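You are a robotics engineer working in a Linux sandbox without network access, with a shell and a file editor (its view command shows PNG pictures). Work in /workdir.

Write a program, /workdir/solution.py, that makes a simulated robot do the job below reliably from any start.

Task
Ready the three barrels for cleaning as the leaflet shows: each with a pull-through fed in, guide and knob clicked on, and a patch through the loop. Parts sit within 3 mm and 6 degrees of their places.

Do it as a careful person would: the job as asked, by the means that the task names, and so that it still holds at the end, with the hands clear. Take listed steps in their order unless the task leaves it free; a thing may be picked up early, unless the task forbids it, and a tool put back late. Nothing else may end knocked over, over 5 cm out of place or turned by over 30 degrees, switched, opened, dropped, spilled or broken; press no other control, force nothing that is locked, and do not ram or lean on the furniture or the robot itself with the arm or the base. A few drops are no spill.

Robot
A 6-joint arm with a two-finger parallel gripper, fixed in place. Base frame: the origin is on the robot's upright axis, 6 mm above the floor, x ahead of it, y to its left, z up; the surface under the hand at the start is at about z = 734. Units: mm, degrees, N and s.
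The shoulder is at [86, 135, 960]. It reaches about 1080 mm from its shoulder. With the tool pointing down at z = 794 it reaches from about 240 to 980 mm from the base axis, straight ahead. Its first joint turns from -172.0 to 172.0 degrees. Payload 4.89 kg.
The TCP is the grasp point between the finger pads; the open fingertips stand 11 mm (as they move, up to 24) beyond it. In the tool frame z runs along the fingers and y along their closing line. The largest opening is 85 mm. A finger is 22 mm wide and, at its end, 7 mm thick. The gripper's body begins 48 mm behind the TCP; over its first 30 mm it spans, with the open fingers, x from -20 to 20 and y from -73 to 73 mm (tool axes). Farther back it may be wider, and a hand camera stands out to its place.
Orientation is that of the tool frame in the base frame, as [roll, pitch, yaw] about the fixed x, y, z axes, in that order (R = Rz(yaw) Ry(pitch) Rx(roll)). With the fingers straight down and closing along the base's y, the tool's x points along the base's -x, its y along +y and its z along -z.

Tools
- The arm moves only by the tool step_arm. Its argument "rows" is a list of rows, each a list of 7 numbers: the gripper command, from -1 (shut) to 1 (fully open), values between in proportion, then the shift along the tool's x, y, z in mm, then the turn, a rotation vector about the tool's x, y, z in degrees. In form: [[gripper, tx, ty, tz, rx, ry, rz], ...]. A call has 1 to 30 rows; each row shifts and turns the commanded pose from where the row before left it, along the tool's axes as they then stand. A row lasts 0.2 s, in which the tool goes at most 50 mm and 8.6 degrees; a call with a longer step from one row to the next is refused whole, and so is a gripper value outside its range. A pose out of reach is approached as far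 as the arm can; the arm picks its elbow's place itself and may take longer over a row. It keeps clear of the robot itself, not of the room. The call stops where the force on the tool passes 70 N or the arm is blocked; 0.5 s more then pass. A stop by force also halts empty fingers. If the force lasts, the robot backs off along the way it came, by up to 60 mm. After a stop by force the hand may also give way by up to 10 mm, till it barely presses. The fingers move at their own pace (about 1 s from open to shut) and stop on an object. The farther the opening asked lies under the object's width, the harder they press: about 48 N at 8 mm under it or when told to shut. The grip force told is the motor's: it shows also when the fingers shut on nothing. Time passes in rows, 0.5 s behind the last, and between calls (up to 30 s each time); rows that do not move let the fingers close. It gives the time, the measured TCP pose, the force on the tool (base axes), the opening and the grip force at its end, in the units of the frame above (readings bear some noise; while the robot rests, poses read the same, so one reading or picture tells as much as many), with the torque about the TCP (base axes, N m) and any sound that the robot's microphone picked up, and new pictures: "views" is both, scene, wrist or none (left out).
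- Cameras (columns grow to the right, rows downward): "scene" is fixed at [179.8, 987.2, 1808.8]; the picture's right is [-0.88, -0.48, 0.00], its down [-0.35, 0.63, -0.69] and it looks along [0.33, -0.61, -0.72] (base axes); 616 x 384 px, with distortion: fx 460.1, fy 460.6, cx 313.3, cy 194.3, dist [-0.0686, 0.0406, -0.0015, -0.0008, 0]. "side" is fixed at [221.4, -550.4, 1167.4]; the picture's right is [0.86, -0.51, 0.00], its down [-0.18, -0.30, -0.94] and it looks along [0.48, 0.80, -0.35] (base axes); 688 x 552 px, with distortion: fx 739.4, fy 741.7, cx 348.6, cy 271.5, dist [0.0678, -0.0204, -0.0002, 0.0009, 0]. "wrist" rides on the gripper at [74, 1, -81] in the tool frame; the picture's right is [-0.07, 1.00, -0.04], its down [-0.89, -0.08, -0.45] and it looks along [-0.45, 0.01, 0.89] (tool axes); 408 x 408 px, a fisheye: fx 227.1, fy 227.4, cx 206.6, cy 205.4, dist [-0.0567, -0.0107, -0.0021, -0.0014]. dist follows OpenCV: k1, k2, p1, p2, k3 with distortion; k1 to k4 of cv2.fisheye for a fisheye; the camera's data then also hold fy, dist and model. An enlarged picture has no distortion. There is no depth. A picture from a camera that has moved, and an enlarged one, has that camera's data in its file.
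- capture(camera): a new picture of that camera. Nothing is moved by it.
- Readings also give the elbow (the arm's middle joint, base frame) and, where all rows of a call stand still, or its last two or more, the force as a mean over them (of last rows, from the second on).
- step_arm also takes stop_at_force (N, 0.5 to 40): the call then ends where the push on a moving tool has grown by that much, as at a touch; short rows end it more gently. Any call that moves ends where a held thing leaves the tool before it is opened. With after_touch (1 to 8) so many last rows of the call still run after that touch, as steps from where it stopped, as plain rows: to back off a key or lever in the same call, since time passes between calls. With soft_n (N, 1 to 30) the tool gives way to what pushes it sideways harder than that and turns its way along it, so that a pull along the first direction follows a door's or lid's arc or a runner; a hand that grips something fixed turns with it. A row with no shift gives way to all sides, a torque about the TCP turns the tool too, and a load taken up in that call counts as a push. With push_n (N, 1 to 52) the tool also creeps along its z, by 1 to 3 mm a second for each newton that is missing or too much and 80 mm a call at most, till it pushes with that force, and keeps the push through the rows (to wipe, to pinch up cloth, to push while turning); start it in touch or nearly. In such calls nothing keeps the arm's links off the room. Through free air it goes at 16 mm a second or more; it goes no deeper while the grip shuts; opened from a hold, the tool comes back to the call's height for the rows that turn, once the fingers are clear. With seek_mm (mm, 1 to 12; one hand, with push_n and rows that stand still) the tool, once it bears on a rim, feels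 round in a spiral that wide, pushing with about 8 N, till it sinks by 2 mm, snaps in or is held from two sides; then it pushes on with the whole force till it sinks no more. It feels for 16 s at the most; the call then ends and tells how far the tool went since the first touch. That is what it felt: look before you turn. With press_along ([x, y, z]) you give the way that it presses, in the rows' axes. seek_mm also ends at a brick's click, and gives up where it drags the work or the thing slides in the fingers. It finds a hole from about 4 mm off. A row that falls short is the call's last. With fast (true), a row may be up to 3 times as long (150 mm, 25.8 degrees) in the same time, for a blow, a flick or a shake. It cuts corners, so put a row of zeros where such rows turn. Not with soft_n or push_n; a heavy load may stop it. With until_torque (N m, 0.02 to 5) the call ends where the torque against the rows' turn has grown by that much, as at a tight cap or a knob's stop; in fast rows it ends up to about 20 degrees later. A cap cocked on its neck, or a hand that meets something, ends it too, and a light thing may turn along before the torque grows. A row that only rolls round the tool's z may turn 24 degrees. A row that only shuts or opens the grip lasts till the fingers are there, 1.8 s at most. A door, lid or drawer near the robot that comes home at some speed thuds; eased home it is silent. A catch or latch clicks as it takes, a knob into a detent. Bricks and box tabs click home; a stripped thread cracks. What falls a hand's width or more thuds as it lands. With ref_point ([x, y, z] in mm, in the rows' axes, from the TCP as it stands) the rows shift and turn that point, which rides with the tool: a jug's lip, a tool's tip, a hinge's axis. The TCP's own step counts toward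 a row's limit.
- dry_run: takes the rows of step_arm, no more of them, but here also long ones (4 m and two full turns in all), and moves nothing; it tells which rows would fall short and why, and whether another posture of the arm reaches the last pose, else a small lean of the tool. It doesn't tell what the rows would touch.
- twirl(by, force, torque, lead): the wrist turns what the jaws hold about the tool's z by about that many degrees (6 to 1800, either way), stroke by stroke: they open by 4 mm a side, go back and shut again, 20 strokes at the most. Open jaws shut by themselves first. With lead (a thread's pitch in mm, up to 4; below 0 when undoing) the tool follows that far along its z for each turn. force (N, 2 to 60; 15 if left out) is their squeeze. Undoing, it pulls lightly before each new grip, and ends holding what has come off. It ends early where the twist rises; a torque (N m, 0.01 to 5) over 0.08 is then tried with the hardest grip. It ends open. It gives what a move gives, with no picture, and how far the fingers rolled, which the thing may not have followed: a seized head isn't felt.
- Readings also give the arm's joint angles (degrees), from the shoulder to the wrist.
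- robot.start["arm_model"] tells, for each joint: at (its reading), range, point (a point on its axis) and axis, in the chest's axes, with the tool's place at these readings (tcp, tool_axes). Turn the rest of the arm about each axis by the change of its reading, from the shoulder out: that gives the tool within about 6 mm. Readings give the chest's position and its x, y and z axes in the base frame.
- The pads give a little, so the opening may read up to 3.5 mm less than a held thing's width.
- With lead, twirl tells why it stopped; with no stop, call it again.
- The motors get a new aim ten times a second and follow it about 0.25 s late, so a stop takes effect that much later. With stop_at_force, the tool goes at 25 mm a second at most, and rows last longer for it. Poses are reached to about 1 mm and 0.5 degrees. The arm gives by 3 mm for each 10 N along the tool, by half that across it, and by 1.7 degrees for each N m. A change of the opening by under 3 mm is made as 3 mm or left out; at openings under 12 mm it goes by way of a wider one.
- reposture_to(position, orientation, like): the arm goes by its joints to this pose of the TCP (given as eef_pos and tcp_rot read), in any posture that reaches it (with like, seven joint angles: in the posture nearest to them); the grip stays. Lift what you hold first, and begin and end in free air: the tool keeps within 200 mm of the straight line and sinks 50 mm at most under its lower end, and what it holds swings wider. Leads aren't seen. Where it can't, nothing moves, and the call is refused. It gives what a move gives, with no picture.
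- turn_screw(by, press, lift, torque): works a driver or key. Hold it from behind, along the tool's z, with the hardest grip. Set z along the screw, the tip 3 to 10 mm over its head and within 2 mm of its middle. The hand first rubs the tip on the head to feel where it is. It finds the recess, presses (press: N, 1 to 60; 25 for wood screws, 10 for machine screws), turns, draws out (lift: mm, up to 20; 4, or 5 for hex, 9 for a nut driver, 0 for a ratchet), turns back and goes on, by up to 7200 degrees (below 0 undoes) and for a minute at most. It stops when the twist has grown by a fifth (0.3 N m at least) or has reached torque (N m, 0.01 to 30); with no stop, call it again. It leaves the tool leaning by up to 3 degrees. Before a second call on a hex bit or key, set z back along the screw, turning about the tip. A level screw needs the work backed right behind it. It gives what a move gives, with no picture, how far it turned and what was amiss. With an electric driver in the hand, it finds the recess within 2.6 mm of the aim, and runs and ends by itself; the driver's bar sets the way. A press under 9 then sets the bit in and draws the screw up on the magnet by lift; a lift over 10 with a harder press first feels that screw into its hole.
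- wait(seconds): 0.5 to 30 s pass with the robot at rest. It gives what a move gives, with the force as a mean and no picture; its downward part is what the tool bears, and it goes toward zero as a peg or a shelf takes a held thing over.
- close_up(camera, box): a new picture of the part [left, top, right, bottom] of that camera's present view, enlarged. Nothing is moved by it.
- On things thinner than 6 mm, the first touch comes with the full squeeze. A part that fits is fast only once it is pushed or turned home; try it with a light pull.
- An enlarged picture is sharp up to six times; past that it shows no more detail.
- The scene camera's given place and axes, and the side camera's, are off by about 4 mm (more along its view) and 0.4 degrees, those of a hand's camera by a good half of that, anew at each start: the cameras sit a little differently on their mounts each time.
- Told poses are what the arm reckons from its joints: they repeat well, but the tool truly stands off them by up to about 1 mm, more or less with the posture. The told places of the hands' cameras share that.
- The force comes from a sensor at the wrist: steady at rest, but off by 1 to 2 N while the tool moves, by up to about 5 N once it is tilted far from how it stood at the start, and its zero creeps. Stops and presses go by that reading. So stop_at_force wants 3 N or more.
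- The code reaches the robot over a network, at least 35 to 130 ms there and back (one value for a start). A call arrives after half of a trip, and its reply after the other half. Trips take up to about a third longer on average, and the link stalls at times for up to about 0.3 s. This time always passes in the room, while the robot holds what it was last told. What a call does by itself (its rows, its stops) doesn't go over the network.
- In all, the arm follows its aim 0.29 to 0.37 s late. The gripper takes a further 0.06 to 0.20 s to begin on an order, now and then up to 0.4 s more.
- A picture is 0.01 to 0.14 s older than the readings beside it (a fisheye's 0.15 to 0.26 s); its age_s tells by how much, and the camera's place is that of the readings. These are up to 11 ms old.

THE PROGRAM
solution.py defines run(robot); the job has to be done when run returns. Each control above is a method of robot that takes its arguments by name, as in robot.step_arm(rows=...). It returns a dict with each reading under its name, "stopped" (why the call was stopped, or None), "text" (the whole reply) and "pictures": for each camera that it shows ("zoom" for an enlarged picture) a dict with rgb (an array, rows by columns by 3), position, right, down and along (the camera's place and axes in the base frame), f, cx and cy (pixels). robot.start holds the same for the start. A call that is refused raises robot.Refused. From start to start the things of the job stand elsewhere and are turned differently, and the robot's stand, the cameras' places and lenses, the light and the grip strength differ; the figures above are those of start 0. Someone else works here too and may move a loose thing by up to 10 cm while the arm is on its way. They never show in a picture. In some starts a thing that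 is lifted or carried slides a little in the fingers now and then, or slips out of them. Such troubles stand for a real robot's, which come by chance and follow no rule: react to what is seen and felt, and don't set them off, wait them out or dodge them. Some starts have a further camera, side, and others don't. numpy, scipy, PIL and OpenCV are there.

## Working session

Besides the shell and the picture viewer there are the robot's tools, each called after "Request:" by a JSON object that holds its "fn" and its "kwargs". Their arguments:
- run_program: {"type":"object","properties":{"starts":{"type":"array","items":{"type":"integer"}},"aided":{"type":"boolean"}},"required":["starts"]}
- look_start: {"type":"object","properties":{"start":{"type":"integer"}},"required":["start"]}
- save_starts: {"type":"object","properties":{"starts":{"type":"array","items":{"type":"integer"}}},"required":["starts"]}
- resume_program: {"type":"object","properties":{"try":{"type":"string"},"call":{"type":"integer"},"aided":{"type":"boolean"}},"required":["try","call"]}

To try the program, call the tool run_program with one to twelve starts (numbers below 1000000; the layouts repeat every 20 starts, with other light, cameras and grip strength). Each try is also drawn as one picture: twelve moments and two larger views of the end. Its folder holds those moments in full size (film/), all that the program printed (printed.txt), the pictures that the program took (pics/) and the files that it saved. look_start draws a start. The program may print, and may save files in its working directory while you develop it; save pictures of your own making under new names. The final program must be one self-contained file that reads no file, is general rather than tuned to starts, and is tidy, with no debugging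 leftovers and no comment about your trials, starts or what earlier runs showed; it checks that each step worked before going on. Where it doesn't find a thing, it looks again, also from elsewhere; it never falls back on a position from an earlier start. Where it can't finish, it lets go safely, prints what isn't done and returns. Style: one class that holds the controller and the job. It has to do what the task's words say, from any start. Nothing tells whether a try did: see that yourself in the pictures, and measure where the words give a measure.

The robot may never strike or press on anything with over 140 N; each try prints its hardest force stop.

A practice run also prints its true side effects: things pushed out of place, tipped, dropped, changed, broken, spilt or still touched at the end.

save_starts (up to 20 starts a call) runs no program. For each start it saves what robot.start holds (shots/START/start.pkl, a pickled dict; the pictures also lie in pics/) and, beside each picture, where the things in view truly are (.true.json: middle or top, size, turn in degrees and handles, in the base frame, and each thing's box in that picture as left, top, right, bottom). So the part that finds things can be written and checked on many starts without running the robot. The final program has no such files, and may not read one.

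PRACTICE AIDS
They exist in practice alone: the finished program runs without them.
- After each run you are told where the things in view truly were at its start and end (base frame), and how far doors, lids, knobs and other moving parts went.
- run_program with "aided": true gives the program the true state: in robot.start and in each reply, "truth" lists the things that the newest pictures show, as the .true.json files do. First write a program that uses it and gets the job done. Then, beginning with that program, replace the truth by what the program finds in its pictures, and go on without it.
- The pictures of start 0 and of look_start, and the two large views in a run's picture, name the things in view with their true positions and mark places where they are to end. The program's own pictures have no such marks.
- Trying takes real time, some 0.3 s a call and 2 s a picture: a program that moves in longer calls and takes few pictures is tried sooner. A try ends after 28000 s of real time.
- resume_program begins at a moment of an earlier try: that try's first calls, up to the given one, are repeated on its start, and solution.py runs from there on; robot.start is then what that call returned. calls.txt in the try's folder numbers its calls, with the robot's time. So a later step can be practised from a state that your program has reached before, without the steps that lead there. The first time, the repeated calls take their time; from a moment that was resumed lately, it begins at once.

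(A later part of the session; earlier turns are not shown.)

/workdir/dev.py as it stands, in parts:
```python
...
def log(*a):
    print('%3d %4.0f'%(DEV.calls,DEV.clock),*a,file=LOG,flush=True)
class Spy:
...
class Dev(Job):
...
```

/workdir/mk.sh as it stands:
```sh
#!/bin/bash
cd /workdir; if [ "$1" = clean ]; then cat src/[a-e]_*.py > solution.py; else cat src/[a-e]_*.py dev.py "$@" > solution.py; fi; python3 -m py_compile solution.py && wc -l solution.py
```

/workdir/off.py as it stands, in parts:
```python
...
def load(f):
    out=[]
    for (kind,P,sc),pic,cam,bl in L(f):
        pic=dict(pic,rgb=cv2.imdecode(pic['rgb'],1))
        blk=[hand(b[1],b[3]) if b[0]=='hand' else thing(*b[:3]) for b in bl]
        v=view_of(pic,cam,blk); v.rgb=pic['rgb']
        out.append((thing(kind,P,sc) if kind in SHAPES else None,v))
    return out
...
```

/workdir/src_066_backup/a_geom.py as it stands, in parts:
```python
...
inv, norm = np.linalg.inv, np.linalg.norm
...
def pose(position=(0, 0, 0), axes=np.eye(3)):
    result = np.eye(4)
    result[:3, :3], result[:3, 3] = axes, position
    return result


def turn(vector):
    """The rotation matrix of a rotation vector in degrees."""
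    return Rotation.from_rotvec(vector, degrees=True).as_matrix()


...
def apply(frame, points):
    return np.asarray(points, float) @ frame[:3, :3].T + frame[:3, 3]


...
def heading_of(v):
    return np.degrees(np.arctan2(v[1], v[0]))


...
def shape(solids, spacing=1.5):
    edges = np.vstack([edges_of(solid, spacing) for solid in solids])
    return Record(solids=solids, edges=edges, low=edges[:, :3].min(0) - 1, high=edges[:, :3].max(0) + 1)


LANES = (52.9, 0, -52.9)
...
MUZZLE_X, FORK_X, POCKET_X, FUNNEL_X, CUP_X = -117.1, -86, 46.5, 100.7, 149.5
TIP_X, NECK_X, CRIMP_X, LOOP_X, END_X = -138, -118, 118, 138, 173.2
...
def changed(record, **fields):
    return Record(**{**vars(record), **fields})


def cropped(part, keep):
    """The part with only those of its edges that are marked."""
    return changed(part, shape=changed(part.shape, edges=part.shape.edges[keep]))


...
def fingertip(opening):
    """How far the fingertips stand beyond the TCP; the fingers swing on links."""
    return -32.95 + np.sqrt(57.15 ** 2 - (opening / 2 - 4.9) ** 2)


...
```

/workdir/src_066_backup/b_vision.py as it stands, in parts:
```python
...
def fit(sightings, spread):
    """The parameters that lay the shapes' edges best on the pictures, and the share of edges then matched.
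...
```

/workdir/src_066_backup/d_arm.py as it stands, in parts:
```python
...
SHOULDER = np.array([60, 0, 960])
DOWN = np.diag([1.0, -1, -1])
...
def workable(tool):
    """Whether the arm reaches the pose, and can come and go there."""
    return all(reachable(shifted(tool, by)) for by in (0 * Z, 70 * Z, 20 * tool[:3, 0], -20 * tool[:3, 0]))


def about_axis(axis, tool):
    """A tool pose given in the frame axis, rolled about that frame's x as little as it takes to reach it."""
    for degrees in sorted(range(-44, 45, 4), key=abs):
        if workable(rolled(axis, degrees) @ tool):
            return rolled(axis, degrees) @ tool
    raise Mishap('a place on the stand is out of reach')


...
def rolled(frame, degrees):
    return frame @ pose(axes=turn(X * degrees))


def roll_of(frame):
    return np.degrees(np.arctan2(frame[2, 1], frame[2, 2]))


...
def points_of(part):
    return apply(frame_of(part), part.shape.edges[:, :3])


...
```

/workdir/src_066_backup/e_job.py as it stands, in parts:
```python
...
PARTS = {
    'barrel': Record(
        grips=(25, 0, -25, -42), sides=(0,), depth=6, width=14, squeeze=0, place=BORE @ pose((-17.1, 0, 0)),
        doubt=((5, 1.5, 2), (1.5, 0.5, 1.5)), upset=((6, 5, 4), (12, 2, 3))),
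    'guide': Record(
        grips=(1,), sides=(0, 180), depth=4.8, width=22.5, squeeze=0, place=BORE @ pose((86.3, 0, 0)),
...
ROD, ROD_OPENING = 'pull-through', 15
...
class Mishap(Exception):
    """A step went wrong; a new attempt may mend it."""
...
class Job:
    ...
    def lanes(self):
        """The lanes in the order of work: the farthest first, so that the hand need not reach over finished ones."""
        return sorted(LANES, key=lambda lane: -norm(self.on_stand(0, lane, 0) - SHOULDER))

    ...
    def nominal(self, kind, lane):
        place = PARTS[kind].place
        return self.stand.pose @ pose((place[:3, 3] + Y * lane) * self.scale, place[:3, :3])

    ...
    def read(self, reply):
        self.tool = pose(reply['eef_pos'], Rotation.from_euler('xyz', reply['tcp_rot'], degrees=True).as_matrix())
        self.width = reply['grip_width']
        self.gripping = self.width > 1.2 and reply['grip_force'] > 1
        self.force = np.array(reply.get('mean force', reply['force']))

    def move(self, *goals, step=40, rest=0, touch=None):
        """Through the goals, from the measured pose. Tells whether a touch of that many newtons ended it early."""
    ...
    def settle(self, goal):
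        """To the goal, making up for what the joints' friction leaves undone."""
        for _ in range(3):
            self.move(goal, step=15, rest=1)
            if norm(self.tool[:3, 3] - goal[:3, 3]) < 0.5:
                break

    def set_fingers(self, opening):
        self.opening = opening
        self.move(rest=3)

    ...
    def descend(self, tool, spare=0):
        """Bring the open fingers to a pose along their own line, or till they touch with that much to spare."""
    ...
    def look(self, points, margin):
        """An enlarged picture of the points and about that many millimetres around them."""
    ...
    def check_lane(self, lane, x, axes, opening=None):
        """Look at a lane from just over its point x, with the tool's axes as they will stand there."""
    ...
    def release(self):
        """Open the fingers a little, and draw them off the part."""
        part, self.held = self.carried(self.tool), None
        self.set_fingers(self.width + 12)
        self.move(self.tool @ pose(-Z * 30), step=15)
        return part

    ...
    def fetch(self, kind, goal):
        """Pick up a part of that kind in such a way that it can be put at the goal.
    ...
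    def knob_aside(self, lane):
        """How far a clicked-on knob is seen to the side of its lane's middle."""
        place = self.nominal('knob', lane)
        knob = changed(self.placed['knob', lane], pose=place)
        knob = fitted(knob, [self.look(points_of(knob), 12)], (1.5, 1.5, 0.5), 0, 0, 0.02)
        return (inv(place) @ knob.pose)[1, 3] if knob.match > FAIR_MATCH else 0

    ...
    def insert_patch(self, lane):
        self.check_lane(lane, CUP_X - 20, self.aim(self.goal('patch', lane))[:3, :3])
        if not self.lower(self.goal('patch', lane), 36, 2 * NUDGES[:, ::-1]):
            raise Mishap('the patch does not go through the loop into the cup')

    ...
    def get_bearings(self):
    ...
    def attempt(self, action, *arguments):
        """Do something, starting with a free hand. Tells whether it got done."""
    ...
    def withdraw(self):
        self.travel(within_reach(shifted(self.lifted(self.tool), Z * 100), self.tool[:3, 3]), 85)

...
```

```bash
cd /workdir && sed -n 302,560p src/e_job.py
```

```text
            points = points_of(standing(*guess))
            useful = [view for view in views if within(view, project(view, points)).mean() > 0.1]
            by, match = fit(lambda by: [(standing(*(guess + by)), view) for view in useful], (18, 18, 6))
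            return changed(standing(*(guess + by)), match=match)

        leaflet = max(map(near, product((90, 135, 180), range(-175, 200, 50), [0])), key=lambda seen: seen.match)
        self.leaflets = [leaflet] if leaflet.match > 0.6 else []

    def accounted_for(self, rough):
        """Whether the lines of sight to a rough pose meet a known part, the stand's fittings or the leaflet."""
        heights = np.arange(0, 260, 2)
        lines = axis_of(rough)[1:4, None] + np.outer(self.table + heights - rough.pose[2, 3], rough.sight)
        parts = [part for part in self.parts() if (part.kind, rough.kind) != (ROD, 'barrel')]
        to_fixtures = clearance([self.stand, *self.leaflets], lines[:, heights > 17]).min(1)
        return np.median(np.minimum(clearance(parts, lines).min(1), to_fixtures)) < 3

    def recognise(self, guess, views, shift, upset=True):
        """The part as the views show it: about as the guess has it, or else upset in any way that it may lie."""
        spec = PARTS[guess.kind]
        part = best_whole_fit(either_way(guess), views, shift, spec.doubt[1])
        if upset and part.match < SURE_MATCH:
            core = cropped(guess, norm(guess.shape.edges[:, 1:3], axis=1) < spec.width / 2 + 1)
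            fallen = changed(best_whole_fit(postures(core, self.table), views, *spec.upset), shape=guess.shape)
            swing = np.multiply(spec.upset[1], (1, 0.4, 0.4))
            for _ in range(2):
                fallen = best_whole_fit(lookalikes(fallen), views, (4, 1.5, 1.5), swing)
            if fallen.match > part.match + 0.06:
                return fallen
        return part

    def sightings(self, kind, views):
        """Rough poses of what has the colour of that kind, and of what has turned up since the first survey."""
        def not_new(rough):
            return self.accounted_for(rough) or clearance(self.laid_out, rough.pose[None, :3, 3])[0] < 3

        scene = kind, views, self.white, WORK_LOW, WORK_HIGH, self.table, self.scale
        new = search(*scene, 6, not_new, self.first_views) if self.first_views else []
        return search(*scene, 10, self.accounted_for) + new

    def take_stock(self, kinds, views, rank=0, doubted=0):
        """Add the parts of these kinds which the views show best to the loose ones, till three of each are known."""
        def wanted():
            return sum(other.kind == kind for other in self.things()) - doubted < len(LANES)

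        def seen_twice(part):
            return len(showing(views, part)) > 1

        def merit(part):
            misses = sum(norm(part.pose[:2, 3] - spot[:2]) < part.shape.high[0] for spot in self.false_sightings)
            return part.match * part.score ** 0.3 * 0.8 ** misses * (1.15 if seen_twice(part) else 1)

        for (upset, least), kind in product(((False, SURE_MATCH - 0.04), (True, GOOD_MATCH)), kinds):
            if wanted() and (upset or not self.first_views):
                parts = [self.recognise(rough, showing(views, rough), PARTS[kind].doubt[0], upset)
                         for rough in self.sightings(kind, views)]
                for part in sorted(parts, key=merit, reverse=True):
                    if wanted() and part.match > least and not self.known_already(part):
                        likely = seen_twice(part) and part.match > SURE_MATCH
                        sure = likely and part.match > SURE_MATCH + 0.05 and not self.first_views
                        self.loose.append(changed(part, sure=sure, rank=rank if likely else 1))

    def known_already(self, part):
        """Whether a part would lie where something else is."""
        middle = part.pose[None, :3, 3]
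        gap = min(clearance(self.parts(), middle)[0], clearance([self.stand], middle + 3 * Z)[0])
        return gap < PARTS[part.kind].width / 4

    def inspect(self, part, least=GOOD_MATCH, afar=False):
        """The part as measured from two sides, or None if it is not there. A doubtful sight gets a second round."""
        for aside in (0, 25):
            middle, views = part.pose[:3, 3], []
            if afar or part.kind in ('barrel', 'patch'):
                tilt, azimuths = 26, heading_of(SHOULDER - middle) + np.array([-50, 50])
            elif part.kind == ROD:
                tilt, azimuths = 22, heading_of(part.pose[:3, 0]) + np.array([-90, 90])
            else:
                tilt, azimuths = 34, heading_of(part.pose[:3, 0]) + np.array([0, 180])
            for azimuth in sorted(azimuths + aside, key=lambda azimuth: angle(heading(azimuth), self.tool[:3, 0])):
                self.face(middle, azimuth, tilt, 440 if afar else 230)
                views += self.look_along(part)
            seen = self.recognise(part, views, 2.5)
            if seen.match > SURE_MATCH or seen.match < 0.35:
                break
            part = seen if seen.match > GOOD_MATCH else part
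        return changed(seen, views=views, sure=True) if seen.match > least else None

    def find(self, kind):
        """A loose part of that kind, freshly measured. What is not where it was is looked for all over.

        A doubtful sighting may be a mere picture on something tall, so it is first checked from afar. Once the
        fingers have failed three times at each known part, others are looked for.
        """
        self.false_sightings = []
        ranks = [part.rank for part in self.loose if part.kind == kind]
        if min(ranks, default=0) == 3:
            self.take_stock([kind], self.survey(), -1, len(ranks))
        for _ in range(4):
            known = [part for part in self.loose if part.kind == kind]
            if known:
                expected = min(known, key=lambda part: (part.rank, norm(part.pose[:3, 3] - SHOULDER)))
                self.loose = [part for part in self.loose if part is not expected]
                least = GOOD_MATCH if kind == 'patch' else SURE_MATCH - 0.05
                part = expected if expected.sure else self.inspect(expected, least - 0.03, afar=True)
                part = part and self.inspect(part, least)
                in_place = part and expected.sure and norm((part.pose - expected.pose)[:3, 3]) < 3
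                if in_place or (part and not self.known_already(part)):
                    return part
                self.false_sightings.append(expected.pose[:3, 3])
            self.take_stock([kind], self.survey(), -1)
        self.tries[self.step] += 4
        raise Mishap(f'no {kind} is to be seen')

    def move_stand(self, stand):
        for part in self.placed.values():
            part.pose = stand.pose @ inv(self.stand.pose) @ part.pose
        self.stand = stand

    def follow_stand(self, lane, x):
        """Measure the stand and a lane's barrel anew from where the hand is. Tells whether the stand was there."""
        view = self.look(self.on_stand(x, lane / 2, 30), 70)
        guesses = [changed(self.stand, pose=self.stand.pose @ pose(X * drag)) for drag in (0, -8, 8)]
        stand = best_fit(guesses, [view], (2, 1.5, 0), (0, 0, 0.4))
        if stand.match < FAIR_MATCH:
            return False
        self.move_stand(stand)
        if ('barrel', lane) in self.placed:
            barrel = changed(self.placed['barrel', lane], pose=self.goal('barrel', lane))
            barrel = fitted(barrel, [view], (0.4, 0.4, 0), (0, 0, 0.15), wobble=0)
            if barrel.match > GOOD_MATCH:
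                self.placed['barrel', lane] = barrel
        return True

    def find_stand_again(self):
        middle = self.stand.pose[:2, 3]
        views = [self.overview(*self.on_stand(x, 0, 0)[:2]) for x in (-130, 130)]
        guesses = [self.stand]
        for rough in search('stand', views, self.white, middle - 330, middle + 330, self.table, self.scale, 3):
            guesses += [changed(self.stand, pose=shifted(way.pose, -Z * PLATE_TOP)) for way in either_way(rough)
                        if way.pose[:3, 0] @ self.stand.pose[:3, 0] > 0]
        views = [changed(view, blockers=view.blockers[:1]) for view in views]
        self.move_stand(best_fit(guesses, views, (7, 7, 0), (0, 0, 3)))

    def check_lane(self, lane, x, axes, opening=None):
        """Look at a lane from just over its point x, with the tool's axes as they will stand there."""
        for _ in range(3):
            point = self.on_stand(x, lane, 35)
            self.travel(within_reach(pose(point - axes @ (45, 0, 95), axes), point), opening)
            if self.follow_stand(lane, x):
                return
            self.find_stand_again()
        raise Mishap('the stand is not to be seen')

    def see_rod(self, lane, low, high, offsets, rolls=(0,)):
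        """Measure a lane's pull-through by its stretch from low to high. Tells whether that was to be seen."""
        rod, along = self.placed[ROD, lane], self.error_of(ROD, lane)[0, 3]
        piece = cropped(rod, (rod.shape.edges[:, 0] > low) & (rod.shape.edges[:, 0] < high))
        guesses = [changed(piece, pose=rolled(self.goal(ROD, lane) @ pose(X * (along + offset)), roll))
                   for offset in offsets for roll in rolls]
        view = self.look(np.vstack([points_of(guess) for guess in guesses]), 8)
        seen = best_fit(guesses, [view], (1.5, 0.7, 0.2), (12 * (len(rolls) > 1), 0, 0), 0, 0.02)
        if seen.match > 0.45:
            rod.pose = seen.pose
        return seen.match > 0.45

    def see_tip(self, lane):
        return self.see_rod(lane, TIP_X - 1, NECK_X + 20, np.arange(-3, 13, 3))

    def see_neck(self, lane):
        """How much of the dark rod shows between the muzzle and its brass tip. It may lie to one side of the bore."""
        rod, muzzle = self.placed[ROD, lane], self.bore(lane, MUZZLE_X)
        lengths = np.arange(-2, 30, 0.1)
        line = apply(muzzle, np.outer(-lengths, X) - Z)
        view = self.look(line, 8)
        across = unit(np.cross(muzzle[:3, 0], view.camera[:3, 3] - line[0]))
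        necks = {}
        for aside in range(-2, 3):
            band = [line + (aside + by) * across for by in (-1, -0.5, 0, 0.5, 1)]
            brass = np.median((sample(view.tone, project(view, band)) - self.white) @ (1, 0, -1), axis=0)
            necks[aside] = lengths[np.cumsum(np.clip(brass - 0.42, -0.2, 0.2)).argmin()]
        neck = necks[min(necks, key=lambda aside: necks[aside] + 0.5 * abs(aside))]
        rod.pose = muzzle @ pose((-neck - NECK_X * self.scale, 0, -1.2))
        return neck

    def see_loop(self, lane, offsets):
        return self.see_rod(lane, CRIMP_X - 1, END_X + 1, offsets, range(-75, 90, 30))

    def see_held(self, in_hand, shift, swing):
        """Where and how well the held part is seen in the tool's frame, and whether it has moved from the given pose.

        Only its side towards the camera shows. The pads leave it free in their own plane only, and flatten a patch.
        """
        part, spec = changed(self.held, pose=self.tool @ in_hand), PARTS[self.held.kind]
        part = cropped(part, apply(inv(self.tool), points_of(part))[:, 0] > -18)
        view = self.look(points_of(part), 14)
        grip = apply(in_hand, X * part.grip)
        soft = spec.squeeze > 0
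        girth = min((self.width - 0.5) / spec.width / self.scale, 1) if soft else 1

        def slid(by):
            return rolled(shifted(swung(in_hand, by[3:6], grip), by[:3]), by[6])

        def shown(by):
            return changed(part, pose=self.tool @ np.diag([1, girth + by[7], 1, 1]) @ slid(by))

        by, match = fit(lambda by: [(shown(by), view)],
                        [shift[0], 0.4, shift[1], 0.7, swing, 0.7, 4 * (part.kind == 'barrel'), 0.07 * soft])
        moved = match > 0 and outline_shift(shown(by * (np.arange(8) == 7)), shown(by), view) > 3.5
        return Record(in_hand=slid(by), match=match, moved=moved)

    def follow_held(self, seen):
        if seen.match < FAIR_MATCH:
            raise Mishap(f'the {self.held.kind} is not in the fingers as it should be')
        self.held.in_hand = seen.in_hand

    def check_held(self, swing=4):
        """Follow any slide of the held part since it was last seen."""
        seen = self.see_held(self.held.in_hand, (0.5, 2.5), swing)
        if seen.moved or seen.match < FAIR_MATCH:
            self.follow_held(seen)
            self.held.slid = True

    # ------------------------------------------------------------ handling

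    def room(self, tool, opening):
        """How much room the hand has at that pose; below zero if it can't get there and away."""
        return clearance(self.things(), points_of(hand(tool, opening)), 10).min() if workable(tool) else -1

    def tool_for(self, goal, in_hand, width, may_roll, room=0):
        """The most upright tool pose that brings a part of that width, held so, to its goal; None if there is none."""
        tools = goal @ (ROLLS if may_roll else ROLLS[:1]) @ inv(in_hand)
        cost = tilt_of(tools) - tools[:, :3, 0] @ self.tool[:3, 0]
        for tool in tools[np.argsort(cost)]:
            if tilt_of(tool) < 60 and self.room(tool, width + 10) >= room:
                return tool
        return None

    def plan_grasp(self, part, goal, anyhow=False):
        """The grasp, as upright as reach and neighbours allow, that takes the part to its goal, or None."""
        floor = min(self.table + RACK_TOP + 2, points_of(part)[:, 2].min() + 0.5)
        if self.over_stand(part.pose[None, :3, 3], 0):
            floor = self.on_stand(0, 0, PLATE_TOP)[2] + 0.7
        options = []
        for hold in holds_of(part, anyhow):
            tools, placing = part.pose @ ROLLS @ hold.at, tilt_of(goal @ ROLLS @ hold.at)
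            placing = placing if part.kind == 'barrel' else placing.min()
            costs = hold.cost + tilt_of(tools) + placing - tools[:, :3, 0] @ self.tool[:3, 0]
            usable = np.maximum(tilt_of(tools), placing) < 60
            options += [(cost, hold, tool) for cost, tool in zip(costs[usable], tools[usable])]
        best = None
        for (cost, hold, tool), gap in product(sorted(options, key=lambda option: option[0]), (12, 7)):
            if best and cost > best.cost:
                break
            tool, opening = tool @ pose(Z * (hold.depth - fingertip(hold.width))), hold.width + gap
            depth = min(points_of(hand(tool, width))[:, 2].min() for width in (hold.width, opening))
            back = max(floor - depth, 0) / -tool[2, 2]
            tool = tool @ pose(-Z * back)
            along = abs(tool[:3, 2] @ part.pose[:3, 0])
            bite = (hold.depth - back) * np.sqrt(max(1 - along ** 2, 0)) + 11 * along + 4 * hold.skew ** 6
            if bite < 0.5 or (tool @ self.mount)[2, 3] < floor + 55:
```

```bash
cd /workdir && cat chk2.py && cat > c13.py <<'EOF'
import glob,pickle,numpy as np
exec(open('solution_066_clean.py.txt').read())
seen={}
for f in sorted(glob.glob('runs/0[56]*_start*/state*.pkl')):
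    st=int(f.split('_start')[1].split('/')[0])
    if st in seen: continue
    S=pickle.load(open(f,'rb')); seen[st]=S['stand']
for st,(k,P,sc) in sorted(seen.items(),key=lambda a:(a[0]%20,a[0])):
    out=[]
    for lane in LANES:
        pl=PARTS[ROD].place; g=P@pose((pl[:3,3]+Y*lane)*sc,pl[:3,:3]); crimp=pose((LOOP_X*sc-11,0,18),DOWN)
        side=np.sign((g[:3,3]-SHOULDER)@g[:3,1])
        out.append('%+d %3.0f %s'%(side,roll_of(inv(g)@about_axis(g,crimp)@inv(crimp)),workable(rolled(g,side*22.5)@crimp)))
    print(st%20,st,P[:2,3].round(),round(heading_of(P[:3,0])),out)
EOF
python c13.py; python - <<'EOF'
import json,glob
f=sorted(glob.glob('/workdir/shots/0/pics/*.true.json'))[0]; print(open(f).read()[:1500])
EOF
```

```text
"""stdin lines: start, stand x y z yaw, then 15 x (x y z) in the reply's order"""
import sys,json,numpy as np
K=['b','r','p']*3+['g','k']*3
PL=dict(b=(-17.1,40.95),r=(8.3,45.9),p=(149.5,46.1),g=(86.3,45.9),k=(-150,45.9))
ALL=[]
for l in sys.stdin:
    v=np.array(l.split(),float); n=int(v[0]); c,yaw,P=v[1:4],v[4],v[5:].reshape(15,3)
    T=[t for f in ('wrist','scene') for t in json.load(open('shots/%d/pics/000_%s.true.json'%(n%20,f)))['things'] if t['name']=='cleaning stand']; s=T[0]['size'][0]/347.3
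    best=None
    for a in np.radians(yaw+np.linspace(-.5,.5,11)):
        R=np.array([[np.cos(a),-np.sin(a),0],[np.sin(a),np.cos(a),0],[0,0,1]]); Q=(P-c)@R+(0,0,24.5*s)
        lane=np.rint(Q[:,1]/52.9/s); E=Q-s*np.array([(PL[k][0],y*52.9,PL[k][1]) for k,y in zip(K,lane)])
        if best is None or (E**2).sum()<(best**2).sum(): best=E
    ALL.append(best)
    ok=len({(k,y) for k,y in zip(K,lane)})==15 and abs(lane).max()==1
    print(n,'%.3f'%s,ok,*['%s %.1f'%(k,max(np.linalg.norm(e) for e,kk in zip(best,K) if kk==k)) for k in 'bgrkp'],'knobs',*[e.round(1) for e,kk in zip(best,K) if kk=='k'])
A=np.array(ALL)
for k in 'bgrkp':
    E=A[:,[kk==k for kk in K]].reshape(-1,3); print(k,'mean',E.mean(0).round(2),'sd',E.std(0).round(2),'max xy %.1f'%np.linalg.norm(E[:,:2],axis=1).max())
10 170 [834. 283.] -78 ['+1  -0 True', '+1  -0 True', '+1  -0 True']
18 158 [784.  48.] -98 ['+1   0 True', '+1   0 True', '+1   0 True']
{"time_s": 0.0, "things": [{"name": "cleaning stand", "centre": [753.0, 162.0, 758.0], "size": [338.0, 145.0, 48.0], "yaw": -103.0, "tilt": 0, "foot_top_z": [734.0, 782.0], "box": [225, 163, 332, 245]}, {"name": "pistol barrel", "centre": [667.0, 471.0, 757.0], "size": [30.0, 20.0, 195.0], "yaw": -86.0, "tilt": 90, "foot_top_z": [741.0, 772.0], "box": [225, 252, 267, 311]}, {"name": "pull-through", "centre": [557.0, 161.0, 757.0], "size": [5.0, 21.0, 304.0], "yaw": 1.0, "tilt": 90, "foot_top_z": [751.0, 763.0], "box": [312, 188, 358, 257]}, {"name": "rolled patch", "centre": [569.0, -37.0, 768.0], "size": [9.0, 9.0, 52.0], "yaw": -85.0, "tilt": 0, "foot_top_z": [742.0, 794.0], "box": [358, 170, 361, 182]}, {"name": "pistol barrel", "centre": [710.0, 472.0, 757.0], "size": [30.0, 20.0, 195.0], "yaw": -92.0, "tilt": 90, "foot_top_z": [741.0, 772.0], "box": [207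, 248, 257, 304]}, {"name": "pull-through", "centre": [585.0, 161.0, 757.0], "size": [5.0, 21.0, 304.0], "yaw": -179.0, "tilt": 90, "foot_top_z": [751.0, 763.0], "box": [303, 184, 350, 253]}, {"name": "rolled patch", "centre": [588.0, -95.0, 768.0], "size": [9.0, 9.0, 52.0], "yaw": 24.0, "tilt": 0, "foot_top_z": [742.0, 794.0], "box": [361, 157, 364, 167]}, {"name": "pistol barrel", "centre": [772.0, 492.0, 757.0], "size": [30.0, 20.0, 195.0], "yaw": -84.0, "tilt": 90, "foot_top_z": [741.0, 772.0], "box": [188, 243, 231, 301]}, {"name": "pull-through", "centre": [616.0, 162.0, 757.0], "size": [5.0, 21.0, 304.0], "yaw": 1.
```

```bash
cd /workdir && cat > c13.py <<'EOF'
import glob,json,numpy as np
exec(open('solution_066_clean.py.txt').read())
for st in range(20):
    t=[t for f in ('wrist','scene') for t in json.load(open('shots/%d/pics/000_%s.true.json'%(st,f)))['things'] if t['name']=='cleaning stand'][0]
    sc=t['size'][0]/347.3; P=pose((*t['centre'][:2],t['foot_top_z'][0]),turn(Z*t['yaw'])); out=[]
    for lane in LANES:
        pl=PARTS[ROD].place; g=P@pose((pl[:3,3]+Y*lane)*sc,pl[:3,:3]); crimp=pose((LOOP_X*sc-11,0,18),DOWN)
        side=np.sign((g[:3,3]-SHOULDER)@g[:3,1])
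        out.append('%+d %3.0f %s'%(side,roll_of(inv(g)@about_axis(g,crimp)@inv(crimp)),workable(rolled(g,side*22.5)@crimp)))
    print(st,P[:2,3].round(),round(heading_of(P[:3,0])),out)
EOF
python c13.py; cat src/b_vision.py | sed -n 60,141p
```

```text
0 [753. 162.] -103 ['+1   0 True', '+1   0 True', '+1   0 True']
1 [815. 237.] -90 ['+1   0 True', '+1   0 True', '+1   0 True']
2 [841. 234.] -91 ['+1   0 True', '+1   0 True', '+1   0 True']
3 [792. 230.] -79 ['+1  -0 True', '+1  -0 True', '+1  -0 True']
4 [860. 193.] -82 ['+1  -0 True', '+1  -0 True', '+1  -0 True']
5 [843. 253.] -83 ['+1   0 True', '+1   0 True', '+1   0 True']
6 [841. 208.] -92 ['+1  -0 True', '+1  -0 True', '+1  -0 True']
7 [792. 200.] -98 ['+1   0 True', '+1   0 True', '+1   0 True']
8 [837. 244.] -86 ['+1   0 True', '+1   0 True', '+1   0 True']
9 [847. 223.] -84 ['+1  -0 True', '+1  -0 True', '+1  -0 True']
10 [834. 283.] -78 ['+1  -0 True', '+1  -0 True', '+1  -0 True']
11 [806.  86.] -87 ['+1   0 True', '+1   0 True', '+1   0 True']
12 [690. 241.] -91 ['+1   0 True', '+1   0 True', '+1   0 True']
13 [766. 329.] -80 ['+1   0 True', '+1   0 True', '+1   0 True']
14 [674. 282.] -82 ['+1  -0 True', '+1  -0 True', '+1  -0 True']
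15 [733. 250.] -73 ['+1  -0 True', '+1  -0 True', '+1  -0 True']
16 [749. 249.] -86 ['+1   0 True', '+1   0 True', '+1   0 True']
17 [717. 205.] -80 ['+1   0 True', '+1   0 True', '+1   0 True']
18 [784.  48.] -98 ['+1   0 True', '+1   0 True', '+1   0 True']
19 [824.  95.] -89 ['+1  -0 True', '+1  -0 True', '+1  -0 True']


def edge_peaks(view, pixels, normals, reach):
    """The offsets and strengths (0 to 1) of the colour steps that lie along each normal."""
    offsets = np.arange(-reach - 4, reach + 5)
    line = pixels[:, None] + offsets[:, None] * normals[:, None]
    aside = normals[:, None, ::-1] * (1, -1)
    tone = np.mean([sample(view.tone, line + k * aside) for k in (-3, -1.5, 0, 1.5, 3)], axis=0)
    step = norm(tone[:, 2:] - tone[:, :-2], axis=2)
    before, here, after = step[:, 2:-4], step[:, 3:-3], step[:, 4:-2]
    rise = np.maximum(here - np.minimum(step[:, :-6], step[:, 6:]), 0)
    strength = np.where((here >= before) & (here > after), rise ** 2 / (rise ** 2 + (4 * view.grain) ** 2), 0)
    offsets = offsets[4:-4] + 0.5 * (after - before) / np.maximum(2 * here - before - after, 1e-6) * (strength > 0)
    return offsets, strength


def fit(sightings, spread):
    """The parameters that lay the shapes' edges best on the pictures, and the share of edges then matched.

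    sightings(parameters) gives pairs of a thing and a view of it; spread is each parameter's likely size.
    A random search that narrows step by step finds the basin, and least squares finish.
    """
    spread = np.array(spread, float)
    best, chance = np.zeros(len(spread)), np.random.default_rng(0)

    def pixels_at(scaled, along=0.0):
        return [project(view, apply(frame_of(part), points + along * tangents))
                for (part, view), (points, tangents) in zip(sightings(scaled * spread), edges)]

    for width in (1, 0.3, 0):
        pairs = sightings(best * spread)
        edges = [visible_edges(part, view) for part, view in pairs]
        pixels = pixels_at(best)
        if sum(map(len, pixels)) < 10:
            return best * spread, 0.0
        normals = [unit(ahead - here)[:, ::-1] * (1, -1) for here, ahead in zip(pixels, pixels_at(best, 0.1))]
        slopes = np.column_stack([((np.vstack(pixels_at(best + nudge)) - np.vstack(pixels)) * np.vstack(normals)).sum(1)
                                  for nudge in np.eye(len(spread)) * 0.01]) / 0.01
        sway = norm(slopes, axis=1)
        reach = int(np.clip(2.5 * width * sway.max(), 6, 90))
        peaks = [edge_peaks(view, here, normal, reach)
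                 for (_, view), here, normal in zip(pairs, pixels, normals) if len(here)]
        offsets, strength = (np.vstack(column) for column in zip(*peaks))
        rows, steps = np.arange(len(slopes)), np.zeros((1, len(spread)))
        for jitter in width * 0.55 ** np.arange(6 if width else 0):
            blur = np.clip(0.2 * jitter * sway, 1.3, 10)[:, None]
            table = np.pad(strength, ((0, 0), (25, 25)))
            table = np.max([np.roll(table, k, 1) * np.exp(-0.5 * (k / blur) ** 2)
                            for k in range(-int(2.4 * blur.max()), int(2.4 * blur.max()) + 1)], axis=0)
            steps = np.vstack([steps, chance.choice(steps, 1500) + jitter * chance.normal(size=(1500, len(spread)))])
            cells = np.clip(np.rint(steps @ slopes.T).astype(int) + reach + 25, 0, table.shape[1] - 1)
            merit = table[rows, cells].mean(1) - 0.003 * ((best + steps) ** 2).sum(1)
            steps = steps[np.argsort(-merit)[:40]]
        step = steps[0]
        for blur in (2, 1.5, 1.2, 1.2, 1.2):
            misses = offsets - (slopes @ step)[:, None]
            weights = strength * np.exp(-0.5 * (misses / blur) ** 2)
            weighted = slopes.T * weights.sum(1) * 0.3
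            pull = slopes.T @ (weights * misses).sum(1) * 0.3 - (best + step)
            step = step + np.linalg.solve(weighted @ slopes + np.eye(len(spread)), pull)
        best = best + step
    return best * spread, weights.max(1).mean()


def wobbled(views, by, correction=np.eye(4)):
    """The views with their cameras corrected and each turned a little, as their told poses bear noise."""
    return [changed(view, camera=view.camera @ correction @ pose(axes=turn([*wobble, 0])))
            for view, wobble in zip(views, np.reshape(by, (-1, 2)))]


def fitted(part, views, shift, swing, growth=0, wobble=0.06):
    """The part where the views show it, given its likely errors along and about its own axes and in its scale."""
    def moved(by):
        return changed(part, pose=part.pose @ pose(by[:3], turn(by[3:6])), scale=part.scale + by[6])

    by, match = fit(lambda by: [(moved(by), view) for view in wobbled(views, by[7:])],
                    [*np.ones(3) * shift, *np.ones(3) * swing, growth, *[wobble] * 2 * len(views)])
    return changed(moved(by), match=match)


def best_fit(guesses, views, *doubt):
    return max((fitted(guess, views, *doubt) for guess in guesses), key=lambda part: part.match)
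```

```bash
cd /workdir && cat > lev2.py <<'EOF'
def true_rod(s,lane):
    c=apply(s.goal(ROD,lane),(18*s.scale,0,0))
    t=min([t for t in DEV.truth if t['name']=='pull-through'],key=lambda t:norm(c-t['centre']))
    return t['foot_top_z'][1]-t['foot_top_z'][0],round((t['yaw']-heading_of(s.stand.pose[:3,0]))%180-90,1)
def main(robot):
    s=Dev(Spy(robot)); s.get_bearings(); rng=np.random.default_rng(int(s.stand.pose[0,3])); D=[]
    crimp = pose((LOOP_X * s.scale - 11, 0, 18), DOWN)
    def do(kind,lane):
        for _ in range(5):
            s.tries[kind,lane]+=1
            if s.attempt(s.install,kind,lane): return
            s.attempt(s.free_hand)
        raise Mishap('no')
    def see(lane):
        rod=s.placed[ROD,lane]; piece=cropped(rod,rod.shape.edges[:,0]>CRIMP_X-1); c=pose(X*145*s.scale); best=None
        v=s.look(points_of(changed(piece,pose=s.goal(ROD,lane))),8)
        for r0 in (-22,0,22):
            base=rolled(s.goal(ROD,lane),r0)
            f=lambda by: changed(piece,pose=base@c@pose(by[:3],turn(by[3:6]))@inv(c))
            by,m=fit(lambda by:[(f(by),v)],(1.5,1,.3,10,.5,1.5))
            if best is None or m>best[0]: best=(m,f(by).pose)
        E=inv(c)@inv(s.goal(ROD,lane))@best[1]@c
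        return np.array([(roll_of(E)+90)%180-90,*E[:3,3],heading_of(E[:3,0]),*true_rod(s,lane),best[0]*100])
    def aside(lane):
        width = PARTS['knob'].width * s.scale; astride = pose(Z * (fingertip(width) - 6), DOWN)
        s.check_lane(lane, MUZZLE_X, about_axis(s.nominal('knob', lane), astride)[:3, :3], width + 10)
        return s.knob_aside(lane)
    def come(lane):
        s.check_lane(lane, CUP_X - 10, about_axis(s.goal(ROD, lane), crimp)[:3, :3], ROD_OPENING)
        return see(lane)
    def stroke(lane,now,P):
        goal=s.goal(ROD,lane); g=np.clip(22.5+now[0],0,38)
        s.settle(rolled(goal@pose(X*now[1]),g)@crimp); s.set_fingers(0)
        s.settle(rolled(goal@pose((0,P[0],P[1])),22.5+P[2])@crimp); T=inv(goal)@s.tool@inv(crimp)
        s.set_fingers(ROD_OPENING); return T,see(lane)
    for kind in list(PARTS)[:4]:
        for lane in s.lanes(): do(kind,lane)
    for rnd in range(5):
        for lane in s.lanes():
            a0=aside(lane); now=come(lane); log('CAME',lane,now); goal=s.goal(ROD,lane); s.descend(goal@crimp)
            if abs(now[0])<12: _,now=stroke(lane,now,(0,.3,-20))
            for k in range(4):
                P=np.array([rng.uniform(.9,2.4),rng.uniform(.1,1.0),rng.uniform(-3,1.5)]); before=now
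                T,now=stroke(lane,now,P); D.append(dict(lane=lane,rnd=rnd,before=before,P=P,T=T,after=now,a0=a0,a1=np.nan))
                log('TRY',lane,'%.0f'%before[0],P,'after',now)
                if abs(now[0])<5: break
            s.move(goal@crimp); s.move(s.tool@pose(-Z*30),step=15)
            D[-1]['a1']=aside(lane); log('KNOB %.1f -> %.1f'%(a0,D[-1]['a1'])); pickle.dump(D,open('D.pkl','wb'))
    for lane in s.lanes():
        log('LAST',lane,come(lane)); s.step='patch',lane; s.fetch('patch',s.goal('patch',lane)); s.insert_patch(lane); s.placed['patch',lane]=s.release(); log('PATCHED',lane,come(lane))
    s.withdraw()
EOF
./mk.sh lev2.py
```

```text
1869 solution.py
```

Request:
{"fn": "run_program", "kwargs": {"starts": [221,223,224,227,229,238], "aided": true}}

```text
start 221: the program ran to its end; ended at 1966 s after 1423 calls; force stops 0; side effects: none; picture: runs/074_start221/film.png
truly, at the start (base frame, mm): cleaning stand middle [815.0, 237.0, 762.0], turned -90.0 degrees; pistol barrel middle [763.0, 555.0, 761.0], turned -98.0 degrees; pull-through middle [655.0, 202.0, 761.0], turned 2.0 degrees; rolled patch middle [643.0, 11.0, 771.0], turned -120.0 degrees; pistol barrel middle [812.0, 548.0, 761.0], turned -98.0 degrees; pull-through middle [684.0, 203.0, 761.0], turned 2.0 degrees; rolled patch middle [641.0, -27.0, 771.0], turned -168.0 degrees; pistol barrel middle [861.0, 541.0, 761.0], turned -98.0 degrees; pull-through middle [712.0, 204.0, 761.0], turned 2.0 degrees; rolled patch middle [643.0, -67.0, 771.0], turned 56.0 degrees; bore guide middle [734.0, -115.0, 756.0], turned 120.0 degrees; pull knob middle [622.0, 560.0, 757.0], turned 179.0 degrees; bore guide middle [781.0, -88.0, 756.0], turned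 120.0 degrees; pull knob middle [621.0, 516.0, 757.0], turned 179.0 degrees; bore guide middle [829.0, -60.0, 756.0], turned 120.0 degrees; pull knob middle [620.0, 433.0, 757.0], turned 179.0 degrees
truly, at the end (base frame, mm): cleaning stand middle [815.0, 237.0, 762.0], turned -90.0 degrees; pistol barrel middle [865.0, 253.0, 777.0], turned -90.0 degrees; pull-through middle [865.0, 229.0, 780.0], turned 180.0 degrees; rolled patch middle [815.0, 97.0, 782.0], turned -118.0 degrees; pistol barrel middle [816.0, 253.0, 777.0], turned -90.0 degrees; pull-through middle [816.0, 229.0, 780.0], turned 179.0 degrees; rolled patch middle [865.0, 98.0, 782.0], turned -167.0 degrees; pistol barrel middle [766.0, 253.0, 777.0], turned -90.0 degrees; pull-through middle [766.0, 229.0, 780.0], turned 180.0 degrees; rolled patch middle [767.0, 98.0, 782.0], turned 57.0 degrees; bore guide middle [866.0, 157.0, 782.0], turned -116.0 degrees; pull knob middle [765.0, 376.0, 780.0], turned -180.0 degrees; bore guide middle [816.0, 157.0, 782.0], turned -1.0 degrees; pull knob middle [816.0, 377.0, 780.0], turned 180.0 degrees; bore guide middle [766.0, 157.0, 782.0], turned -74.0 degrees; pull knob middle [864.0, 376.0, 780.0], turned -180.0 degrees
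83 stopped in row 4: the held thing left the tool; the commanded pose is now the measured one
341 the pull-through does not go into the bore
calls 1423 pics 444 real 2126 cpu 118

start 223: the program ran to its end; ended at 1970 s after 1359 calls; force stops 0; side effects: none; picture: runs/074_start223/film.png
truly, at the start (base frame, mm): cleaning stand middle [792.0, 230.0, 766.0], turned -79.0 degrees; pistol barrel middle [688.0, 510.0, 764.0], turned -76.0 degrees; pull-through middle [606.0, 156.0, 765.0], turned 2.0 degrees; rolled patch middle [697.0, -60.0, 775.0], turned 39.0 degrees; pistol barrel middle [735.0, 522.0, 764.0], turned -76.0 degrees; pull-through middle [635.0, 157.0, 765.0], turned 2.0 degrees; rolled patch middle [698.0, -84.0, 775.0], turned 176.0 degrees; pistol barrel middle [783.0, 533.0, 764.0], turned -76.0 degrees; pull-through middle [663.0, 158.0, 765.0], turned 2.0 degrees; rolled patch middle [695.0, -141.0, 775.0], turned -44.0 degrees; bore guide middle [813.0, -119.0, 761.0], turned 84.0 degrees; pull knob middle [611.0, 551.0, 762.0], turned -177.0 degrees; bore guide middle [866.0, -105.0, 760.0], turned -81.0 degrees; pull knob middle [614.0, 488.0, 762.0], turned -177.0 degrees; bore guide middle [920.0, -96.0, 760.0], turned -81.0 degrees; pull knob middle [617.0, 426.0, 762.0], turned -177.0 degrees
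truly, at the end (base frame, mm): cleaning stand middle [792.0, 231.0, 766.0], turned -79.0 degrees; pistol barrel middle [837.0, 256.0, 780.0], turned -78.0 degrees; pull-through middle [841.0, 233.0, 784.0], turned -169.0 degrees; rolled patch middle [867.0, 106.0, 785.0], turned 43.0 degrees; pistol barrel middle [789.0, 247.0, 780.0], turned -78.0 degrees; pull-through middle [794.0, 223.0, 784.0], turned -169.0 degrees; rolled patch middle [818.0, 97.0, 785.0], turned 174.0 degrees; pistol barrel middle [741.0, 237.0, 780.0], turned -79.0 degrees; pull-through middle [746.0, 214.0, 784.0], turned -169.0 degrees; rolled patch middle [771.0, 87.0, 785.0], turned -47.0 degrees; bore guide middle [856.0, 164.0, 786.0], turned -139.0 degrees; pull knob middle [717.0, 357.0, 783.0], turned -169.0 degrees; bore guide middle [808.0, 154.0, 786.0], turned -28.0 degrees; pull knob middle [764.0, 366.0, 783.0], turned -168.0 degrees; bore guide middle [760.0, 145.0, 786.0], turned -168.0 degrees; pull knob middle [812.0, 376.0, 783.0], turned -168.0 degrees
calls 1359 pics 420 real 2421 cpu 112

start 224: the program ran to its end; ended at 1789 s after 1334 calls; force stops 0; side effects: none; picture: runs/074_start224/film.png
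truly, at the start (base frame, mm): cleaning stand middle [860.0, 193.0, 761.0], turned -82.0 degrees; pistol barrel middle [827.0, 490.0, 760.0], turned -75.0 degrees; pull-through middle [683.0, 161.0, 761.0], turned 176.0 degrees; rolled patch middle [705.0, -62.0, 771.0], turned -66.0 degrees; pistol barrel middle [874.0, 502.0, 760.0], turned -75.0 degrees; pull-through middle [711.0, 159.0, 761.0], turned 176.0 degrees; rolled patch middle [662.0, -109.0, 771.0], turned 178.0 degrees; pistol barrel middle [921.0, 515.0, 760.0], turned -75.0 degrees; pull-through middle [740.0, 157.0, 761.0], turned -4.0 degrees; rolled patch middle [692.0, -125.0, 771.0], turned 16.0 degrees; bore guide middle [709.0, 615.0, 757.0], turned 8.0 degrees; pull knob middle [777.0, -114.0, 758.0], turned 124.0 degrees; bore guide middle [716.0, 562.0, 757.0], turned 6.0 degrees; pull knob middle [828.0, -81.0, 758.0], turned 124.0 degrees; bore guide middle [723.0, 509.0, 757.0], turned 8.0 degrees; pull knob middle [878.0, -48.0, 758.0], turned 124.0 degrees
truly, at the end (base frame, mm): cleaning stand middle [860.0, 193.0, 761.0], turned -82.0 degrees; pistol barrel middle [906.0, 215.0, 776.0], turned -82.0 degrees; pull-through middle [910.0, 193.0, 780.0], turned 9.0 degrees; rolled patch middle [829.0, 52.0, 781.0], turned -65.0 degrees; pistol barrel middle [858.0, 208.0, 776.0], turned -83.0 degrees; pull-through middle [861.0, 186.0, 780.0], turned 8.0 degrees; rolled patch middle [926.0, 64.0, 781.0], turned 179.0 degrees; pistol barrel middle [809.0, 202.0, 776.0], turned -82.0 degrees; pull-through middle [813.0, 178.0, 780.0], turned 9.0 degrees; rolled patch middle [878.0, 58.0, 781.0], turned 17.0 degrees; bore guide middle [823.0, 109.0, 781.0], turned -29.0 degrees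; pull knob middle [891.0, 336.0, 779.0], turned 8.0 degrees; bore guide middle [870.0, 114.0, 781.0], turned -107.0 degrees; pull knob middle [842.0, 329.0, 779.0], turned 8.0 degrees; bore guide middle [919.0, 122.0, 781.0], turned -60.0 degrees; pull knob middle [792.0, 321.0, 779.0], turned 47.0 degrees
calls 1334 pics 414 real 2163 cpu 110

start 227: the program ran to its end; ended at 1918 s after 1316 calls; force stops 0; side effects: none; picture: runs/074_start227/film.png
truly, at the start (base frame, mm): cleaning stand middle [792.0, 200.0, 767.0], turned -98.0 degrees; pistol barrel middle [693.0, 515.0, 766.0], turned -101.0 degrees; pull-through middle [570.0, 216.0, 766.0], turned 173.0 degrees; rolled patch middle [569.0, -44.0, 777.0], turned 18.0 degrees; pistol barrel middle [743.0, 505.0, 766.0], turned -101.0 degrees; pull-through middle [599.0, 212.0, 766.0], turned 173.0 degrees; rolled patch middle [551.0, -58.0, 777.0], turned -71.0 degrees; pistol barrel middle [793.0, 495.0, 766.0], turned -101.0 degrees; pull-through middle [629.0, 208.0, 766.0], turned -7.0 degrees; rolled patch middle [549.0, -99.0, 777.0], turned 18.0 degrees; bore guide middle [734.0, -81.0, 761.0], turned -87.0 degrees; pull knob middle [610.0, 576.0, 762.0], turned 180.0 degrees; bore guide middle [788.0, -77.0, 761.0], turned -87.0 degrees; pull knob middle [611.0, 519.0, 763.0], turned 75.0 degrees; bore guide middle [842.0, -74.0, 761.0], turned -87.0 degrees; pull knob middle [612.0, 462.0, 762.0], turned 180.0 degrees
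truly, at the end (base frame, mm): cleaning stand middle [792.0, 200.0, 767.0], turned -98.0 degrees; pistol barrel middle [845.0, 209.0, 782.0], turned -98.0 degrees; pull-through middle [841.0, 185.0, 786.0], turned 171.0 degrees; rolled patch middle [721.0, 65.0, 788.0], turned 20.0 degrees; pistol barrel middle [794.0, 216.0, 782.0], turned -98.0 degrees; pull-through middle [790.0, 191.0, 786.0], turned 172.0 degrees; rolled patch middle [821.0, 50.0, 788.0], turned -69.0 degrees; pistol barrel middle [743.0, 224.0, 782.0], turned -98.0 degrees; pull-through middle [740.0, 199.0, 786.0], turned 172.0 degrees; rolled patch middle [771.0, 58.0, 788.0], turned 17.0 degrees; bore guide middle [831.0, 111.0, 788.0], turned -125.0 degrees; pull knob middle [760.0, 350.0, 785.0], turned 172.0 degrees; bore guide middle [780.0, 118.0, 788.0], turned 175.0 degrees; pull knob middle [811.0, 342.0, 785.0], turned 153.0 degrees; bore guide middle [730.0, 126.0, 788.0], turned -52.0 degrees; pull knob middle [863.0, 336.0, 785.0], turned 160.0 degrees
calls 1316 pics 416 real 2345 cpu 111

start 229: the program ran to its end; ended at 2000 s after 1424 calls; force stops 0; side effects: none; picture: runs/074_start229/film.png
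truly, at the start (base frame, mm): cleaning stand middle [847.0, 223.0, 769.0], turned -84.0 degrees; pistol barrel middle [771.0, 581.0, 768.0], turned -80.0 degrees; pull-through middle [670.0, 235.0, 768.0], turned -180.0 degrees; rolled patch middle [736.0, 40.0, 778.0], turned 114.0 degrees; pistol barrel middle [820.0, 590.0, 768.0], turned -80.0 degrees; pull-through middle [699.0, 235.0, 768.0], turned 0.0 degrees; rolled patch middle [726.0, 16.0, 778.0], turned -121.0 degrees; pistol barrel middle [869.0, 598.0, 768.0], turned -80.0 degrees; pull-through middle [728.0, 235.0, 768.0], turned 0.0 degrees; rolled patch middle [709.0, -18.0, 778.0], turned 80.0 degrees; bore guide middle [816.0, -22.0, 763.0], turned -86.0 degrees; pull knob middle [687.0, 564.0, 765.0], turned -2.0 degrees; bore guide middle [871.0, -7.0, 763.0], turned -82.0 degrees; pull knob middle [684.0, 503.0, 765.0], turned -2.0 degrees; bore guide middle [926.0, 1.0, 763.0], turned -82.0 degrees; pull knob middle [682.0, 443.0, 765.0], turned -2.0 degrees
truly, at the end (base frame, mm): cleaning stand middle [847.0, 223.0, 769.0], turned -84.0 degrees; pistol barrel middle [895.0, 245.0, 784.0], turned -84.0 degrees; pull-through middle [898.0, 221.0, 787.0], turned -174.0 degrees; rolled patch middle [813.0, 80.0, 789.0], turned 114.0 degrees; pistol barrel middle [846.0, 239.0, 784.0], turned -84.0 degrees; pull-through middle [849.0, 216.0, 787.0], turned 5.0 degrees; rolled patch middle [862.0, 85.0, 789.0], turned -125.0 degrees; pistol barrel middle [797.0, 234.0, 784.0], turned -84.0 degrees; pull-through middle [799.0, 211.0, 787.0], turned -175.0 degrees; rolled patch middle [911.0, 91.0, 789.0], turned 80.0 degrees; bore guide middle [905.0, 150.0, 789.0], turned -37.0 degrees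; pull knob middle [784.0, 357.0, 787.0], turned -174.0 degrees; bore guide middle [856.0, 144.0, 789.0], turned -70.0 degrees; pull knob middle [834.0, 362.0, 787.0], turned 6.0 degrees; bore guide middle [807.0, 139.0, 789.0], turned -1.0 degrees; pull knob middle [882.0, 368.0, 787.0], turned 42.0 degrees
272 the pull-through does not go into the bore
366 the pull-through does not go into the bore
calls 1424 pics 446 real 2496 cpu 117

start 238: the program ran to its end; ended at 1958 s after 1329 calls; force stops 0; side effects: none; picture: runs/074_start238/film.png
truly, at the start (base frame, mm): cleaning stand middle [784.0, 48.0, 764.0], turned -98.0 degrees; pistol barrel middle [750.0, 395.0, 763.0], turned -88.0 degrees; pull-through middle [604.0, 51.0, 764.0], turned -10.0 degrees; rolled patch middle [567.0, -161.0, 774.0], turned -125.0 degrees; pistol barrel middle [798.0, 397.0, 763.0], turned -88.0 degrees; pull-through middle [631.0, 47.0, 764.0], turned 170.0 degrees; rolled patch middle [586.0, -215.0, 774.0], turned -137.0 degrees; pistol barrel middle [846.0, 399.0, 763.0], turned -88.0 degrees; pull-through middle [658.0, 42.0, 764.0], turned 170.0 degrees; rolled patch middle [564.0, -236.0, 774.0], turned 104.0 degrees; bore guide middle [677.0, 429.0, 759.0], turned 168.0 degrees; pull knob middle [767.0, -229.0, 761.0], turned -96.0 degrees; bore guide middle [666.0, 376.0, 759.0], turned 168.0 degrees; pull knob middle [824.0, -229.0, 761.0], turned -96.0 degrees; bore guide middle [654.0, 323.0, 759.0], turned 168.0 degrees; pull knob middle [881.0, -230.0, 761.0], turned -96.0 degrees
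truly, at the end (base frame, mm): cleaning stand middle [784.0, 48.0, 764.0], turned -98.0 degrees; pistol barrel middle [835.0, 56.0, 779.0], turned -99.0 degrees; pull-through middle [832.0, 33.0, 782.0], turned -8.0 degrees; rolled patch middle [812.0, -94.0, 784.0], turned -121.0 degrees; pistol barrel middle [787.0, 64.0, 779.0], turned -98.0 degrees; pull-through middle [784.0, 41.0, 782.0], turned 171.0 degrees; rolled patch middle [718.0, -80.0, 784.0], turned -135.0 degrees; pistol barrel middle [740.0, 71.0, 779.0], turned -98.0 degrees; pull-through middle [736.0, 47.0, 782.0], turned 171.0 degrees; rolled patch middle [764.0, -86.0, 784.0], turned 104.0 degrees; bore guide middle [726.0, -22.0, 784.0], turned -175.0 degrees; pull knob middle [854.0, 175.0, 782.0], turned 156.0 degrees; bore guide middle [774.0, -29.0, 784.0], turned -174.0 degrees; pull knob middle [804.0, 183.0, 782.0], turned 11.0 degrees; bore guide middle [821.0, -36.0, 784.0], turned -105.0 degrees; pull knob middle [757.0, 189.0, 782.0], turned 55.0 degrees
calls 1329 pics 421 real 2386 cpu 114
```

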